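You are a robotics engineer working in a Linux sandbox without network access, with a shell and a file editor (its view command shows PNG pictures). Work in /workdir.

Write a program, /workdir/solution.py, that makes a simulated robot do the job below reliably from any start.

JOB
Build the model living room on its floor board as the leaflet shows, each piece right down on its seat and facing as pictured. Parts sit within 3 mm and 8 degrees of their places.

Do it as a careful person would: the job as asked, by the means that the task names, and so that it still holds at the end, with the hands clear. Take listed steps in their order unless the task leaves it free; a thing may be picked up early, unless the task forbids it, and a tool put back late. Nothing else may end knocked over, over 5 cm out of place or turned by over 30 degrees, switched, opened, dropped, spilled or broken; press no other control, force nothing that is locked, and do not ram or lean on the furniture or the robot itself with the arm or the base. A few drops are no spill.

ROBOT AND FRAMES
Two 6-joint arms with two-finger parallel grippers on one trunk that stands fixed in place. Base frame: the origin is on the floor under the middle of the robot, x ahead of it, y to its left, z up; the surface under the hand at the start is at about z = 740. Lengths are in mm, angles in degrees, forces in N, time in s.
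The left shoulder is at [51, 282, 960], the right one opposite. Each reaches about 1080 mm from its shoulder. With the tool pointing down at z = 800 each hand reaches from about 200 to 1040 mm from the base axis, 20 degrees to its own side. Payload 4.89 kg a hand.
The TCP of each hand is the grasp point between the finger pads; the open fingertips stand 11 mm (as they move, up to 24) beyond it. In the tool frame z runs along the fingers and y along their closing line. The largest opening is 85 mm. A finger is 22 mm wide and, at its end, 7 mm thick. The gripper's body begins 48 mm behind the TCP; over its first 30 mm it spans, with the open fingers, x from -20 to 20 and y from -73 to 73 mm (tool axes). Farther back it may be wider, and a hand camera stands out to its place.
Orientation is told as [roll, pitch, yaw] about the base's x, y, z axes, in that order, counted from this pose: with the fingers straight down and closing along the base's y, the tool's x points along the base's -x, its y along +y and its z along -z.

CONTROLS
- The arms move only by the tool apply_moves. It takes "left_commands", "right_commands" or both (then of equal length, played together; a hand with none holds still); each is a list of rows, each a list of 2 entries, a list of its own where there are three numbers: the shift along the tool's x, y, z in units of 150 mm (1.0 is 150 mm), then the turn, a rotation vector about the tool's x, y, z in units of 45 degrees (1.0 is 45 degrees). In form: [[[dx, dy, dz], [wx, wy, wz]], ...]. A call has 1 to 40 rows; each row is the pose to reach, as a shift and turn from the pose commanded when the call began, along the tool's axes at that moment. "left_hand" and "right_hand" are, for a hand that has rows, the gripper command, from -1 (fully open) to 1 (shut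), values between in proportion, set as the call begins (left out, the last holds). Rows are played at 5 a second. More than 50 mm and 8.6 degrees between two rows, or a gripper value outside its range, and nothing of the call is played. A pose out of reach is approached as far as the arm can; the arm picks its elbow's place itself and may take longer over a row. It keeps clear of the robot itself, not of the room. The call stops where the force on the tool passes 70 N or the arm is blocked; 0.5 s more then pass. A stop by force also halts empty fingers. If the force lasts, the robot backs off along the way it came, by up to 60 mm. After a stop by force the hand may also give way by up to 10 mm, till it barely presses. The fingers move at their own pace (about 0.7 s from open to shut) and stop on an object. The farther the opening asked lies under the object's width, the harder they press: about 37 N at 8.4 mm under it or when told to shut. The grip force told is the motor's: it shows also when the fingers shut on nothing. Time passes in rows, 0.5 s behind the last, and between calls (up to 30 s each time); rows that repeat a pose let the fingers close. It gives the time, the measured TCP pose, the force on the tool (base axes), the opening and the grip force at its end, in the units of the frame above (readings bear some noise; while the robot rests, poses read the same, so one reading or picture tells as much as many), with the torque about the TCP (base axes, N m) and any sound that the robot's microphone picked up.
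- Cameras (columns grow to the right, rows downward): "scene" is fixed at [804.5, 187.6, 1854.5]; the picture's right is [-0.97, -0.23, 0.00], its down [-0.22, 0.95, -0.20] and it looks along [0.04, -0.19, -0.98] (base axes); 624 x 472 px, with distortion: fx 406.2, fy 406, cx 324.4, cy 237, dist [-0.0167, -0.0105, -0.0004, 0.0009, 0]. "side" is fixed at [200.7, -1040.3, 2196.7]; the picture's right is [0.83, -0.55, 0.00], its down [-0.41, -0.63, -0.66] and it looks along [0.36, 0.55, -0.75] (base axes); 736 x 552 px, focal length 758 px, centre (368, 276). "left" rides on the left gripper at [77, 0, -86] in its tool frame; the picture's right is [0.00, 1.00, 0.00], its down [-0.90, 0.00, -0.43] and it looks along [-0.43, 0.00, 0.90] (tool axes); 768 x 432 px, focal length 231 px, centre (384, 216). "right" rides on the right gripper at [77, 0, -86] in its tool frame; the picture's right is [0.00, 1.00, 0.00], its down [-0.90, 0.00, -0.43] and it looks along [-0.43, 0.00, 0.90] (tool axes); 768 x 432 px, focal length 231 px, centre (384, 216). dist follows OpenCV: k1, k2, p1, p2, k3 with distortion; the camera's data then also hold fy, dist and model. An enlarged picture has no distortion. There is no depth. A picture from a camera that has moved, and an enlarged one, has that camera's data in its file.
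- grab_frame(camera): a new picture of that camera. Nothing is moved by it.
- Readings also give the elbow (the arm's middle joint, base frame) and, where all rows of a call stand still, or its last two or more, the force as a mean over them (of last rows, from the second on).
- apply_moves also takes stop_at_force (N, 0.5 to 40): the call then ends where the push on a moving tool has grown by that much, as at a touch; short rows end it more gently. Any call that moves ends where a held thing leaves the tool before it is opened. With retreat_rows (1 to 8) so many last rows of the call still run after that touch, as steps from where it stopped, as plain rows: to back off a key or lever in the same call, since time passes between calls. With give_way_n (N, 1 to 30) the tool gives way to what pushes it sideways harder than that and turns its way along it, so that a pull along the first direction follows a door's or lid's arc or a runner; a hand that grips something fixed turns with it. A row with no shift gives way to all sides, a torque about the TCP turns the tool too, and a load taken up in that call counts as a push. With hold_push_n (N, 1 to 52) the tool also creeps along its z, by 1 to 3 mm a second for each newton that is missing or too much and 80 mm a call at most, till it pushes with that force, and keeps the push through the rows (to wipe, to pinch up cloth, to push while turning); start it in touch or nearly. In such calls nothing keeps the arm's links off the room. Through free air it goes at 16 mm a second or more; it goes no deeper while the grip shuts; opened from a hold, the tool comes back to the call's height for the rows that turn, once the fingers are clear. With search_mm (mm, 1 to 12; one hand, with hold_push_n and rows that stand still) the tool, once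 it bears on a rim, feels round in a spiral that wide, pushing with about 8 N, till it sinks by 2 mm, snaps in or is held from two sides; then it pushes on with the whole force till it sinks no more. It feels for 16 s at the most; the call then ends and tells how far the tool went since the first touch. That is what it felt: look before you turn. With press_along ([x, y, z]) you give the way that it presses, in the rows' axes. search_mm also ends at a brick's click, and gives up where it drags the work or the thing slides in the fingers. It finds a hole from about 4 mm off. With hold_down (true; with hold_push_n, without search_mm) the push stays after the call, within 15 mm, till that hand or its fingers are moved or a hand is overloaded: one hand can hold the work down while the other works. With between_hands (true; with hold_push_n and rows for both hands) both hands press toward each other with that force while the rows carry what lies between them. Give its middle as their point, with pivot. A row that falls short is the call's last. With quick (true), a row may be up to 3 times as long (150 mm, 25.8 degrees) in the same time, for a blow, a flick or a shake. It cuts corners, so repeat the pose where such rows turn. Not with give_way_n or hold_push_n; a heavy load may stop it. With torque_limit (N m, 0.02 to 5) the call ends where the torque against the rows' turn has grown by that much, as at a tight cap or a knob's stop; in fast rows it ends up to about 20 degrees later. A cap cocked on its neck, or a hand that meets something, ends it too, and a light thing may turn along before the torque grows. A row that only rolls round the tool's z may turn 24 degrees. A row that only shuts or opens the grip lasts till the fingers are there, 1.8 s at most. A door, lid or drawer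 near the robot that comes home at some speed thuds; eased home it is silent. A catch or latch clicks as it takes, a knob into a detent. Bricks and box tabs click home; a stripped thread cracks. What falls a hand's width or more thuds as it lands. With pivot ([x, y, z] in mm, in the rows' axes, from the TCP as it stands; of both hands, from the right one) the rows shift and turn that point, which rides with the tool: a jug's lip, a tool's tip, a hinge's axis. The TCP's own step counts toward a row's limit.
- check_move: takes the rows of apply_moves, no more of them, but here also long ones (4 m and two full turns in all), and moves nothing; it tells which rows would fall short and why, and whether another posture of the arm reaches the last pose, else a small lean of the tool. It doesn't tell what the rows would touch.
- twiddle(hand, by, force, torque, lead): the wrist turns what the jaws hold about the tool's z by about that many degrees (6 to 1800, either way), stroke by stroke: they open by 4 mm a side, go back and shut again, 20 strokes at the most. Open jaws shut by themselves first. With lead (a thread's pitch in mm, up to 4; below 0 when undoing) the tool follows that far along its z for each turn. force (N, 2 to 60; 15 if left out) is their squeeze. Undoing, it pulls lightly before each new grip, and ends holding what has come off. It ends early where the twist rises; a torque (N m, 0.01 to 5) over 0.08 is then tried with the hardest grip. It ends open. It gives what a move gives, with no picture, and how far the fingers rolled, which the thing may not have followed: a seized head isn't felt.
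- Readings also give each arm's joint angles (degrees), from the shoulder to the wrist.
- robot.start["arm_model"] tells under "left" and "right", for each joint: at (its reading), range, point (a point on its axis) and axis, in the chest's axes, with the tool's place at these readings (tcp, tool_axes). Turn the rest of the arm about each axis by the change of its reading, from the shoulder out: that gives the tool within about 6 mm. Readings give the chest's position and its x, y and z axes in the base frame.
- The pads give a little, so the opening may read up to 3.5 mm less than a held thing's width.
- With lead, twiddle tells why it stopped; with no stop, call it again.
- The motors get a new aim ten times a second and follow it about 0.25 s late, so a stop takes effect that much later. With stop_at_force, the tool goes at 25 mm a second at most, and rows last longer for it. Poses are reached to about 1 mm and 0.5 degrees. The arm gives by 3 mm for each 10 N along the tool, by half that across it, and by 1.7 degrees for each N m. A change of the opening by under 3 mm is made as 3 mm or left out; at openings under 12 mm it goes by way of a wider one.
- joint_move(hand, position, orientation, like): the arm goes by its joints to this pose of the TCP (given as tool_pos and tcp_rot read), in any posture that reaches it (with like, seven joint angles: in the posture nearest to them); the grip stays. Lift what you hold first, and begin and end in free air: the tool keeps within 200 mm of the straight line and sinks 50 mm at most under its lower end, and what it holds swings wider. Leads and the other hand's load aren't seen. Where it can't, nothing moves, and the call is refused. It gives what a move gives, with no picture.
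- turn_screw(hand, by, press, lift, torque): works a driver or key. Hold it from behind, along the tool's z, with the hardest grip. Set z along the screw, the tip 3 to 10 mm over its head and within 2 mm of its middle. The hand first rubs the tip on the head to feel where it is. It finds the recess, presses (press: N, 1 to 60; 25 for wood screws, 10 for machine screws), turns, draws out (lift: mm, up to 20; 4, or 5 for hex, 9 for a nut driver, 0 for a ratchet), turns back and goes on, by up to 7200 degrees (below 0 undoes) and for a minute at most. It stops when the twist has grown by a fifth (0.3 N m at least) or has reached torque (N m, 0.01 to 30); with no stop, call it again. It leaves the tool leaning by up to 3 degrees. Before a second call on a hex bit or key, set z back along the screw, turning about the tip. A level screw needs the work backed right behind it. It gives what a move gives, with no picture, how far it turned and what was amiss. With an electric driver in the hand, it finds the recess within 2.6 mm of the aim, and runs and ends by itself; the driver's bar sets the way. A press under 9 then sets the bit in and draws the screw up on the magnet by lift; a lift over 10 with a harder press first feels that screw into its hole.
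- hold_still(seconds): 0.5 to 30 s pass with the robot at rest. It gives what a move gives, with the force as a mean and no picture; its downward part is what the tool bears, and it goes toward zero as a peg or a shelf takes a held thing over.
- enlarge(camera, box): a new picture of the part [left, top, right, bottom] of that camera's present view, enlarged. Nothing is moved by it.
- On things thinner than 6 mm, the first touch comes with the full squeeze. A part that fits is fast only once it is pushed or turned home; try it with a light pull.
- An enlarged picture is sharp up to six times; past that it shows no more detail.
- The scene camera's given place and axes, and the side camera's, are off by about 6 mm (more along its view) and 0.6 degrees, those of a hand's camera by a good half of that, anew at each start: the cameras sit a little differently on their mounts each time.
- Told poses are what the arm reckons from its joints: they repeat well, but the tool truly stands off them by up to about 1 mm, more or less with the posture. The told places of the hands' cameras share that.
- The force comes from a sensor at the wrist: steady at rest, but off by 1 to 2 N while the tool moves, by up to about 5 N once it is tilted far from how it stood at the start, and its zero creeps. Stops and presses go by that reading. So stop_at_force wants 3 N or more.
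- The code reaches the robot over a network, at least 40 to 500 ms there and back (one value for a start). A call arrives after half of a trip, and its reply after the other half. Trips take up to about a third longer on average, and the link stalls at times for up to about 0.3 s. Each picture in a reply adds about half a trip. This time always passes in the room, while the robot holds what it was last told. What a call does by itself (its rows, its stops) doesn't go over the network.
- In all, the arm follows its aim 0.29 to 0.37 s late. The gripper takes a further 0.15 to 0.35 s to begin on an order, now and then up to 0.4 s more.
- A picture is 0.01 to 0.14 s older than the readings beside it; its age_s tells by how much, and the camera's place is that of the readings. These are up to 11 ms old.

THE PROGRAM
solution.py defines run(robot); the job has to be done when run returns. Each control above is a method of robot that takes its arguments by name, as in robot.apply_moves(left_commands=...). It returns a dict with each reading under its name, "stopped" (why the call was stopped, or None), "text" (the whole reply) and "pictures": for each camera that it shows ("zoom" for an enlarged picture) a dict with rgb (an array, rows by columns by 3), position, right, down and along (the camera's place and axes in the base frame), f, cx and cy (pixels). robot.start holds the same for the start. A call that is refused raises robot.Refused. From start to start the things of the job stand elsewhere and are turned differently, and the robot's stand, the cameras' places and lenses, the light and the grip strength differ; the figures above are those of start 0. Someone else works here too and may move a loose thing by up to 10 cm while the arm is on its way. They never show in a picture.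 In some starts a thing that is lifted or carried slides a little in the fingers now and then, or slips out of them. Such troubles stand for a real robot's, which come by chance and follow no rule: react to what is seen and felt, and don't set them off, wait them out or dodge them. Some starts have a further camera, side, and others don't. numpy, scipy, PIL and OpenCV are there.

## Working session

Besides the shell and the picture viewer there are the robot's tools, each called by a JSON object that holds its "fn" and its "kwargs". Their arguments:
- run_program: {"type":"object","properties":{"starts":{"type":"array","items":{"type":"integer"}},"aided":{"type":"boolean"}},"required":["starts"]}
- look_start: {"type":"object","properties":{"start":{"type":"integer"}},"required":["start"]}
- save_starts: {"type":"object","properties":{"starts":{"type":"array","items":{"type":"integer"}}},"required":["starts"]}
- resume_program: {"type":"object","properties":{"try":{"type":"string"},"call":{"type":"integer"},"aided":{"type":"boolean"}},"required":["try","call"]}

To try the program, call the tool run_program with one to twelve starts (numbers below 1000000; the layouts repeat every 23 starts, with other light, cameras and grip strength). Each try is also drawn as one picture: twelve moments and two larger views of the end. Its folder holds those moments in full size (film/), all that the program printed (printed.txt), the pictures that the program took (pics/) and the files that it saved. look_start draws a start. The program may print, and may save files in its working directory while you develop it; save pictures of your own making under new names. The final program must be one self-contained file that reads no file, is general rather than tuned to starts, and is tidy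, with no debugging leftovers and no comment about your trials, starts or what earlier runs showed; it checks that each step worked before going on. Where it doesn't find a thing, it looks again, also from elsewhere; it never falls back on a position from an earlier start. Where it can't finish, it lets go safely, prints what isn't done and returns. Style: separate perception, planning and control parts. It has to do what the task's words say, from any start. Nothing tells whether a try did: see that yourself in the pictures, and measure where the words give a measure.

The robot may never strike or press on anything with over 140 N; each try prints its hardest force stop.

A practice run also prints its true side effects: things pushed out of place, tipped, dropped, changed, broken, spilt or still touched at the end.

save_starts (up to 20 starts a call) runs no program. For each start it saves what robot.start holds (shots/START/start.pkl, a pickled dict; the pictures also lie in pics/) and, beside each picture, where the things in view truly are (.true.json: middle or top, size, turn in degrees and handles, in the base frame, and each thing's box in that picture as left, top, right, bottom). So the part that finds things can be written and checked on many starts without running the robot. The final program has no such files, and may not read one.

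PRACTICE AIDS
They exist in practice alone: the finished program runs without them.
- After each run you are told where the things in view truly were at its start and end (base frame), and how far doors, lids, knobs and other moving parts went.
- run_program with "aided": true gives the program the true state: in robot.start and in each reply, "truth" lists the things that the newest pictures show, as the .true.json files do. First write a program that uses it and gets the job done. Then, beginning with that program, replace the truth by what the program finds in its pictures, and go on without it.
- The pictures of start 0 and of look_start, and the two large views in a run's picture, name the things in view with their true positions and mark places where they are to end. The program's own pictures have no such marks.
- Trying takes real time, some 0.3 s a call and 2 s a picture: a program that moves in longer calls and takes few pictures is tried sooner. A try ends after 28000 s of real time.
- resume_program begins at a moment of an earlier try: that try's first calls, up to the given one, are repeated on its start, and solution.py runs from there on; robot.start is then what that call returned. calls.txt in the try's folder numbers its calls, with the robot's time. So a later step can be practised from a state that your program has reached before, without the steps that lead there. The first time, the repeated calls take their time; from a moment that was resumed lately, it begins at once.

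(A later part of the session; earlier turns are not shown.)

```bash
cd /workdir && ls && wc -l src/* && cat src/p1_geometry.py src/p2_kit.py
```

```text
build.py
dev
ed.py
mont.py
pics
runs
shots
solution.py
src
start0
tmp
util.py
   191 src/p1_geometry.py
   269 src/p2_kit.py
   113 src/p3_robot.py
   531 src/p4a_view.py
   264 src/p4b_room.py
   625 src/p5_planning.py
   466 src/p6_control.py
   105 src/p7_job.py
  2564 total
"""Builds the model living room on its floor board.

Sections: geometry, the kit, the robot's model, perception, planning, control, the job.
Lengths are in mm and angles in degrees; poses are 4 x 4 matrices in the base frame.
"""
import contextlib
import functools
import itertools
from collections import namedtuple

import cv2
import numpy as np
from scipy.optimize import least_squares
from scipy.spatial import ConvexHull
from scipy.spatial.transform import Rotation

# ======================================================================================
# Geometry
# ======================================================================================

X, Y, Z = np.eye(3)


def unit(v):
    v = np.asarray(v, float)
    return v / np.maximum(np.linalg.norm(v, axis=-1, keepdims=True), 1e-12)


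def pose(position=(0, 0, 0), axes=np.eye(3)):
    out = np.eye(4)
    out[:3, :3], out[:3, 3] = axes, position
    return out


def shift(x=0.0, y=0.0, z=0.0):
    return pose((x, y, z))


def motion(twist, about=(0, 0, 0)):
    """The motion made of a shift twist[:3] and a rotation vector twist[3:] about a point."""
    axes = Rotation.from_rotvec(twist[3:], degrees=True).as_matrix()
    return pose(np.add(twist[:3], about) - axes @ about, axes)


def turn(axis, angle, about=(0, 0, 0)):
    return motion(np.r_[0, 0, 0, unit(axis) * angle], about)


def inverse(frame):
    return pose(-frame[:3, :3].T @ frame[:3, 3], frame[:3, :3].T)


def apply(frame, points):
    return np.asarray(points, float) @ frame[:3, :3].T + frame[:3, 3]


def distance(a, b):
    return np.linalg.norm((b - a)[:3, 3])


def turn_between(a, b):
    """The rotation vector, in base axes, that takes pose a to pose b."""
    return Rotation.from_matrix(b[:3, :3] @ a[:3, :3].T).as_rotvec(degrees=True)


def angle_between(a, b):
    cosine = (np.sum(a[:3, :3] * b[:3, :3]) - 1) / 2
    return np.degrees(np.arccos(np.clip(cosine, -1, 1)))


def swing(start, end, about=(0, 0, 0)):
    """The least rotation that takes one direction to another."""
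    start, end = unit(start), unit(end)
    axis = np.cross(start, end)
    if np.linalg.norm(axis) < 1e-6:
        axis = np.cross(start, X if abs(start[0]) < 0.9 else Y)
    return turn(axis, np.degrees(np.arccos(np.clip(start @ end, -1, 1))), about)


def heading(vector):
    return np.degrees(np.arctan2(vector[1], vector[0]))


def upright(frame):
    return frame[2, 2] > 0.9


def level(resting, frame):
    """The frame's place and heading, with the height and lean of a resting pose."""
    angle = turn_between(resting, frame)[2]
    return pose((frame - resting)[:3, 3] * [1, 1, 0]) @ turn(Z, angle, resting[:3, 3]) @ resting


def between(a, b, share):
    return motion(share * np.r_[b[:3, 3] - a[:3, 3], turn_between(a, b)], a[:3, 3]) @ a


def line(a, b, step, step_angle):
    """Evenly spaced poses from a (left out) to b."""
    count = int(np.ceil(max(distance(a, b) / step, angle_between(a, b) / step_angle, 1)))
    return [between(a, b, k / count) for k in range(1, count + 1)]


class Solid:
    """A convex body, given by its corners, with a paint name."""

    def __init__(self, corners, paint=None):
        hull = ConvexHull(corners)
        self.paint, self.volume = paint, hull.volume
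        self.corners = hull.points[hull.vertices]
        self.triangles, self.normals = hull.points[hull.simplices], hull.equations[:, :3]
        self.planes = np.unique(np.round(hull.equations, 5) + 0.0, axis=0)
        face, corner = np.nonzero(hull.neighbors > np.arange(len(self.normals))[:, None])
        sides = self.normals[np.c_[face, hull.neighbors[face, corner]]]
        ends = self.triangles[face[:, None], (corner[:, None] + [1, 2]) % 3]
        real = np.sum(sides[:, 0] * sides[:, 1], axis=1) < 0.99999
        self.edges, self.edge_sides = ends[real], sides[real]
        self.middle = (self.corners.min(0) + self.corners.max(0)) / 2
        self.radius = np.linalg.norm(self.corners - self.middle, axis=1).max()

    def distance(self, points):
        """About how far the points lie outside (below zero: inside)."""
        return (points @ self.planes[:, :3].T + self.planes[:, 3]).max(axis=-1)

    def hides(self, eye, points, grown=-0.05):
        """Which points the body, grown by a margin, hides from the eye."""
        rays = points - eye
        hidden = np.zeros(len(points), bool)
        miss = np.linalg.norm(np.cross(unit(rays), self.middle - eye), axis=1)
        near = miss < self.radius + 2 * abs(grown)
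        if near.any():
            height = self.planes[:, :3] @ eye + self.planes[:, 3] - grown
            rate = rays[near] @ self.planes[:, :3].T + 1e-12
            crossing = -height / rate
            enters = np.where(rate < 0, crossing, 0).max(axis=1, initial=0)
            leaves = np.where(rate > 0, crossing, 1).min(axis=1, initial=1)
            hidden[near] = enters < leaves
        return hidden

    def surface(self, spacing):
        """Points spread evenly over the faces, and their normals."""
        a, b, c = self.triangles.transpose(1, 0, 2)
        area = np.cumsum(np.linalg.norm(np.cross(b - a, c - a), axis=1) / 2)
        index = np.arange(max(4, int(area[-1] / spacing ** 2))) + 0.5
        face = np.searchsorted(area, index / len(index) * area[-1])
        share = index[:, None] * [0.7548777, 0.5698403] % 1
        share = np.where(share.sum(axis=1, keepdims=True) > 1, 1 - share, share)
        points = a[face] + share[:, :1] * (b - a)[face] + share[:, 1:] * (c - a)[face]
        return points, self.normals[face]

    def cloud(self, spacing):
        """Points on the faces, edges and corners, for clearance checks."""
        points = np.vstack([self.corners, along_edges(self.edges, spacing)[0],
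                            self.surface(1.5 * spacing)[0]])
        return points[np.unique(np.round(2 * points / spacing), axis=0, return_index=True)[1]]


def along_edges(edges, spacing):
    """Evenly spaced points on a set of line segments, and the directions there."""
    run = edges[:, 1] - edges[:, 0]
    length = np.linalg.norm(run, axis=1)
    total = np.cumsum(length)
    at = np.arange(spacing / 2, length.sum() - 1e-6, spacing)
    edge = np.searchsorted(total, at)
    direction = run[edge] / length[edge, None]
    return edges[edge, 1] - direction * (total[edge] - at)[:, None], direction


def block(xs, ys, zs, paint=None, rounding=0.0):
    """A box over three ranges (a single number: a width about zero), maybe with round edges."""
    spans = np.array([(-s / 2, s / 2) if np.isscalar(s) else sorted(s) for s in (xs, ys, zs)])
    corners = np.array(list(itertools.product(*(spans + [rounding, -rounding]))))
    if rounding:
        ball = unit([d for d in itertools.product((-1, -0.4, 0, 0.4, 1), repeat=3)
                     if np.abs(d).max() == 1 and (0 in d or np.abs(d).min() == 1)])
        corners = (corners[:, None] + rounding * ball).reshape(-1, 3)
    return Solid(corners, paint)


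def lathe(profile, paint=None, at=np.eye(4), sides=32):
    """A turned body with the (radius, height) profile, placed at a pose."""
    angles = np.arange(sides) * 2 * np.pi / sides
    rings = [(r * np.cos(a), r * np.sin(a), z) for r, z in profile for a in angles]
    return Solid(apply(at, rings), paint)


def rod(start, end, radius, paint=None, sides=12):
    run = np.subtract(end, start)
    profile = [(radius, 0), (radius, np.linalg.norm(run))]
    return lathe(profile, paint, pose(start) @ swing(Z, run), sides)



# ======================================================================================
# The kit and its leaflet
# ======================================================================================

class Paint(namedtuple("Paint", "hue hue_play strength brightness")):
    """A colour as ranges of hue, strength and brightness, all taken against the table's grey."""

    def likeness(self, bright, red, yellow):
        cos, sin = float(np.cos(np.radians(self.hue))), float(np.sin(np.radians(self.hue)))
        along, aside = red * cos + yellow * sin, np.abs(yellow * cos - red * sin)
        aside = np.maximum(aside - np.abs(along) * float(np.radians(self.hue_play)) - 0.02, 0)
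        tint = aside ** 2 + (along - np.clip(along, *self.strength)) ** 2
        light = np.log(bright / np.clip(bright, *self.brightness))
        return 1 / (1 + tint / 0.04 ** 2 + (light / 0.12) ** 2)


PAINTS = {
    "yellow": Paint(76, 4, (0.55, 1.1), (60, 230)),
    "button": Paint(75, 4, (0.55, 1.1), (30, 200)),
    "brass": Paint(63, 4, (0.5, 1.1), (45, 210)),
    "beech": Paint(61, 7, (0.3, 0.62), (50, 260)),
    "oak": Paint(48, 5, (0.18, 0.34), (100, 230)),
    "rug": Paint(52, 10, (0.06, 0.15), (125, 280)),
    "cream": Paint(65, 6, (0.13, 0.26), (95, 300)),
    "walnut": Paint(45, 3, (0.33, 0.62), (40, 125)),
    "leather": Paint(42, 3, (0.5, 1.0), (35, 130)),
    "clay": Paint(39, 3, (0.5, 0.95), (55, 165)),
    "leaf": Paint(148, 7, (0.28, 0.65), (45, 140)),
    "dark green": Paint(181, 10, (0.12, 0.34), (35, 100)),
    "mint": Paint(188, 14, (0.07, 0.15), (115, 280)),
    "teal": Paint(214, 5, (0.38, 0.8), (50, 160)),
    "glass": Paint(251, 12, (0.03, 0.25), (90, 300)),
    "charcoal": Paint(-22, 22, (0.055, 0.13), (35, 85)),
    "soot": Paint(0, 50, (0.0, 0.15), (10, 55)),
    "grey": Paint(-40, 35, (0.01, 0.07), (118, 215)),
    "white": Paint(50, 25, (0.01, 0.11), (135, 400)),
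}


class Mark(Solid):
    """A patch on a part that is darker or lighter than the rest, and the way that it faces."""

    def __init__(self, solid, normal):
        super().__init__(solid.corners, solid.paint)
        self.normal, self.contrast = normal, 1 if solid.paint in ("white", "brass") else -1
        self.border = self.edges[(self.edge_sides @ normal > 0.99).any(axis=1)]

    def faces(self, eye):
        return unit(eye - self.middle) @ self.normal > 0.25


class Part:
    """A rigid thing. Its origin is the middle of its underside and its front is toward -y.

    It is gripped at its clamp (else its first solid), across one of the axes ("o": any level
    one); once it has fallen over, also at the (solid, axes) of its spare clamps. marks tell its
    front and underside; turns is how many ways round it looks the same (0: it is round).
    """

    def __init__(self, name, solids, axes="", marks=(), turns=1, shapeless=(), clamp=None,
                 spare_clamps=()):
        self.name, self.turns, self.marks = name, turns, list(marks)
        self.solids = [*solids, *shapeless]
        self.clamps = [(clamp or solids[0], axes), *spare_clamps]
        self.front = [mark for mark in marks if mark.normal @ Y < 0]
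        self.socket = next((mark for mark in marks if mark.normal @ Z < 0), None)
        self.edges = np.vstack([solid.edges for solid in solids])
        self.edge_sides = np.vstack([solid.edge_sides for solid in solids])
        self.sharp = np.vecdot(self.edge_sides[:, 0], self.edge_sides[:, 1]) < 0.5
        self.hull = Solid(np.vstack([solid.corners for solid in self.solids]))
        self.middle, self.radius = self.hull.middle, self.hull.radius
        self.size = np.ptp(self.hull.corners, axis=0)
        self.twins = [np.eye(4)]
        if marks:
            self.twins += [turn(axis, 180, solids[0].middle) for axis in (X, Y, Z)[:3 if turns == 1 else 1]]
        elif turns == 1:
            self.twins += [turn(Z, angle, self.middle) for angle in (90, 180, 270)]
        self.core = max(self.solids, key=lambda solid: solid.volume).middle
        self.volume = sum(solid.volume for solid in self.solids)
        self.balance = sum(solid.volume * solid.middle for solid in self.solids) / self.volume
        spacing = np.clip(self.radius / 20, 4, 12)
        self.cloud = np.vstack([solid.cloud(min(spacing, solid.radius / 4))
                                for solid in self.solids])
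        skins = [(*solid.surface(self.radius / 14), solid.paint) for solid in self.solids + self.marks]
        self.skin, self.skin_normals = (np.vstack([skin[k] for skin in skins]) for k in (0, 1))
        self.skin_paints = np.concatenate([[skin[2]] * len(skin[0]) for skin in skins])
        self.paints = [paint for paint in PAINTS if np.mean(self.skin_paints == paint) > 0.1]

    def shows(self, eye, points):
        """Which of its own points the part neither hides nor has in a joint."""
        hidden, touching = np.zeros(len(points), bool), 0
        for solid in self.solids + self.marks:
            if solid.radius > 5:
                hidden |= solid.hides(eye, points)
            if solid.volume > 1500:
                touching = touching + (solid.distance(points) < 0.12)
        return ~hidden & (touching < 2)

    def outline(self, eye, spacing):
        """Points on the contours and creases that show from the eye, and their directions."""
        facing = np.einsum("esk,ek->es", self.edge_sides, eye - self.edges[:, 0]) > 0
        drawn = (facing[:, 0] != facing[:, 1]) | (facing[:, 0] & self.sharp)
        borders = [mark.border for mark in self.marks if mark.faces(eye)]
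        points, directions = along_edges(np.vstack([self.edges[drawn], *borders]), spacing)
        shown = self.shows(eye, points)
        return points[shown], directions[shown]

    def spins(self, frame):
        """Whether, in this pose, a turn about the vertical makes no difference."""
        return self.turns == 0 and abs(frame[2, 2]) > 0.9

    def rests(self):
        """The poses in which it can lie on the plane z = 0, the upright one first."""
        found = {}
        for *normal, offset in sorted(map(tuple, self.hull.planes), key=lambda plane: plane[2]):
            rest = shift(z=-offset) @ swing(normal, -Z)
            around = apply(rest, self.balance) * [1, 1, 0] + 0.8 * np.array([X, -X, Y, -Y])
            if self.hull.distance(apply(inverse(rest), around)).max() < 0.02:
                side = {1: normal[:2], 2: np.abs(normal[:2])}.get(self.turns, ())
                centred = pose(apply(rest, self.middle) * [-1, -1, 0]) @ rest
                found.setdefault(tuple(np.round(4 * np.r_[side, normal[2]])), centred)
        return list(found.values())

    def lies_level(self, frame):
        """Whether, in this pose, one of its sides is flat on something level."""
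        return (self.hull.planes[:, :3] @ frame[2, :3]).min() < -0.99998

    def likes(self, frame, step=30):
        """The poses in which it looks as it does in this one."""
        count = self.turns or 360 // step
        return [frame @ turn(Z, 360 * k / count) for k in range(count)]


def tenon(x, y, width, depth, height, foot=0.0):
    shaft = block(width, depth, (0, 0.6 * height)).corners
    top = block(width - 2.8, depth - 2.8, (0, height)).corners
    return Solid(np.vstack([shaft, top]) + (x, y, foot), "beech")


def peg(x, y):
    return lathe([(3.8, 0), (3.8, 2.9), (2.4, 6)], "beech", shift(x, y), 16)


def legs(x, y, radius, height, paint):
    return [lathe([(1.5, 0), (radius, 4), (radius, height)], paint, shift(a, b), 12)
            for a in (-x, x) for b in (-y, y)]


def patch(xs, y, zs, paint):
    return Mark(block(xs, (y - 0.2, y), zs, paint), -Y)


def dot(centre, normal, radius, paint):
    return Mark(rod(centre, centre + 0.15 * normal, radius, paint), normal)


def socket(width, depth, paint):
    return Mark(block(width, depth, (-0.15, 0), paint), -Z)


def bolster(start, end):
    length = np.linalg.norm(np.subtract(end, start))
    profile = [(5.1, 0), (6.86, 1.8), (6.86, length - 1.8), (5.1, length)]
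    return lathe(profile, "leather", pose(start) @ swing(Z, np.subtract(end, start)), 24)


SOFA_DECK = 32.0
SOFA_BASE = Part("sofa base", [
    block(154, 58, (21.2, SOFA_DECK), "yellow", 2.5), *legs(60, 18, 2.9, 22, "beech"),
    *(tenon(x, -7.5, 24, 16, 6.3, SOFA_DECK) for x in (-30.3, 30.3)),
    *(tenon(x, 0, 6, 24, 6.3, SOFA_DECK) for x in (-69.2, 69.2)),
    tenon(0, 21.9, 50, 6, 6.3, SOFA_DECK)], "yz")
CUSHION = Part("seat cushion", [block(59, 42, (0, 12.9), "yellow", 3.3)], "xyz",
               [socket(24.6, 16.6, "button")], turns=2)
SOFA_ARM = Part("sofa arm", [block(15, 58, (0, 25.8), "yellow", 3.7)], "xyz",
                [socket(6.6, 24.6, "button")], turns=2)
SOFA_BACK = Part("sofa back", [block(120.2, 14, (0, 41.7), "yellow", 3.2)], "yz", [
    *(dot((x, -7, z), -Y, 1.5, "button") for x in range(-48, 49, 12) for z in (21, 31)),
    socket(50.6, 6.6, "button")])
COFFEE_TABLE = Part("coffee table", [
    block(100, 52, (34, 40), "mint", 1.0), *legs(40, 18, 2.6, 35, "grey")], "yz", turns=2,
    spare_clamps=[(block((x - 1, x + 1), 41.2, (4, 34)), "y") for x in (-40, 40)])
POUFFE = Part("pouffe", [lathe([(18.4, 0), (20, 1.5), (20, 25.6), (15.9, 30.7)], "teal")], "o",
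              [dot(0 * Z, -Z, 4.1, "teal")], turns=0)
SIDE_TABLE = Part("side table", [
    lathe([(20, 37.8), (20, 44.9)], "walnut"), lathe([(4.65, 8.9), (4.65, 37.8)], "walnut"),
    lathe([(14, 0), (14, 8.9)], "walnut")], "o", turns=0,
    spare_clamps=[(lathe([(14, 0), (14, 8.9)]), "o")])
TRUNK = Part("trunk", [block(49.7, 29.7, (0, 30.3), "dark green")], "xyz",
             [patch(5.7, -14.85, (12.5, 23.3), "brass"), socket(20.4, 10.4, "dark green")])
SIDEBOARD = Part("sideboard", [block(107.8, 31.8, (0, 69.6), "charcoal")], "yz", [
    *(patch((-49.9, 0.1), -16.2, (z - 1.2, z + 1.2), "white") for z in (19.4, 34.8, 50.2)),
    *(patch((x - 1, x + 1), -16.2, (37.3, 53.5), "white") for x in (23.3, 31.1)),
    socket(36, 12, "charcoal")])
ARMCHAIR = Part("armchair", [
    *(bolster((x, -26.25, 45.75), (x, 25.4, 45.75)) for x in (-21.15, 21.15)),
    bolster((-25.9, 20.85, 45.75), (25.9, 20.85, 45.75)),
    *(block((16 * side, 25.9 * side), (-25.1, 27.2), (18, 45.75), "leather") for side in (-1, 1)),
    block(51.8, (17.4, 27.2), (18, 45.75), "leather"),
    block(31, (-24.5, 20), (17, 31), "leather", 3.0),
    block(51.8, (-26.25, 27.3), (0, 20.8), "leather", 2.5)], "x",
    clamp=block(56, 48, (42.7, 48.7)),
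    spare_clamps=[(block(51.8, (-26.25, 27.3), (2, 19)), "xy"),
                  *((block((x - 3, x + 3), 48, (0, 52.6)), "z") for x in (-21.15, 21.15))])
TREE = Part("tree", [
    lathe([(11, 0), (14, 25.9)], "clay"), rod((0, 0, 25.9), (0, 0, 36), 2, "walnut")], "o",
    turns=0, clamp=lathe([(14, 21), (14, 27)]),
    shapeless=[lathe([(6, 38), (11, 44), (11, 57), (5, 63.5)], "leaf", sides=12)])
LAMP_STAND = Part("lamp stand", [
    lathe([(6.5, 71.9), (6.5, 88)], "brass"), lathe([(17, 0), (17, 9.1)], "brass"),
    lathe([(3.45, 88), (3.45, 94), (2, 97)], "brass", sides=16),
    *(rod(apply(turn(Z, a), (0, 13.2, 8.1)), apply(turn(Z, a), (0, 3.2, 72.9)), 1.5, "brass")
      for a in (0, 120, 240))], "o", turns=3, spare_clamps=[(lathe([(17, 0), (17, 9.1)]), "o")])
LAMP_SHADE = Part("lamp shade", [lathe([(18, 0), (16, 24)], "cream")], "o",
                  [dot(0 * Z, -Z, 3.8, "cream")], turns=0, clamp=lathe([(17.4, 5), (17.4, 24)]))
WINDOW_WALL = Part("window wall", [block(212, 20, (0, 114.6), "white")], "y", [
    *(patch((x - 19, x + 19), -10, zs, "glass")
      for x in (-63.9, -21.3, 21.3, 63.9) for zs in ((12.3, 36.4), (39.3, 103.5))),
    socket(60, 8, "white")])
FIREPLACE_WALL = Part("fireplace wall", [
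    block(131.8, 19.7, (0, 114.6), "grey"), block(93.9, (-16.6, -9.85), (83.8, 88.6), "white")],
    "y", [patch(87.5, -9.85, (0, 83.8), "white"), patch(59, -9.95, (0, 66.9), "soot"),
          socket(40, 8, "grey")])

WALLS = (WINDOW_WALL, FIREPLACE_WALL)
FRAIL = (LAMP_SHADE,)

BOARD_HEIGHT = 19.6
HOLES = np.array([(x, y, BOARD_HEIGHT) for xs, ys in (((-86, -50), (5, 85)), ((12, 48), (-15, 105)))
                  for x in xs for y in ys])
BOARD_STUDS = [peg(-70, 145), peg(55, 153), peg(45, -72), peg(55, -150),
               tenon(-35, -75, 17.2, 17.2, 7.2), tenon(-108, -65, 9.8, 19.8, 6.1),
               tenon(-60, -157, 35.4, 11.4, 7.6), tenon(115, 69, 7.3, 59.3, 10),
               tenon(115, -108, 7.3, 39.2, 10)]
BOARD = Part("floor board", [
    block(260.2, 360.3, (0, BOARD_HEIGHT), "oak"),
    *(Solid(stud.corners + BOARD_HEIGHT * Z, "beech") for stud in BOARD_STUDS)], marks=[
    Mark(block((-126.2, 26.2), (-111.9, 167.8), (BOARD_HEIGHT, BOARD_HEIGHT + 0.12), "rug"), Z),
    *(dot(hole, Z, 3.1, "soot") for hole in HOLES)])
LEAFLET_PLANE = turn(X, -30)
LEAFLET = Part("leaflet", [
    Solid(apply(LEAFLET_PLANE, block(424, (0, 3), (z, z + 38)).corners), "white")
    for z in range(3, 300, 38)])

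Seat = namedtuple("Seat", "part on pose")


def on_board(part, x, y, facing=-90, sunk=0.0):
    return Seat(part, BOARD, shift(x, y, BOARD_HEIGHT - sunk) @ turn(Z, facing))


def on_sofa(part, x, y):
    return Seat(part, SOFA_BASE, shift(x, y, SOFA_DECK))


# The leaflet's steps after the first, which is the board itself.
STEPS = [
    [on_board(POUFFE, -70, 145), on_board(COFFEE_TABLE, -68, 45, sunk=4.7),
     on_board(SOFA_BASE, 30, 45, sunk=4.7)],
    [on_sofa(CUSHION, 30.3, -7.5), on_sofa(CUSHION, -30.3, -7.5),
     on_sofa(SOFA_ARM, 69.2, 0), on_sofa(SOFA_ARM, -69.2, 0)],
    [on_board(TRUNK, -108, -65), on_board(SIDE_TABLE, 45, -72), on_sofa(SOFA_BACK, 0, 21.9)],
    [on_board(LAMP_STAND, 55, 153), on_board(SIDEBOARD, -60, -157, 180),
     on_board(TREE, 55, -150), on_board(ARMCHAIR, -35, -75, 180)],
    [on_board(FIREPLACE_WALL, 115, -108), on_board(WINDOW_WALL, 115, 69),
     Seat(LAMP_SHADE, LAMP_STAND, shift(z=88))],
]
```

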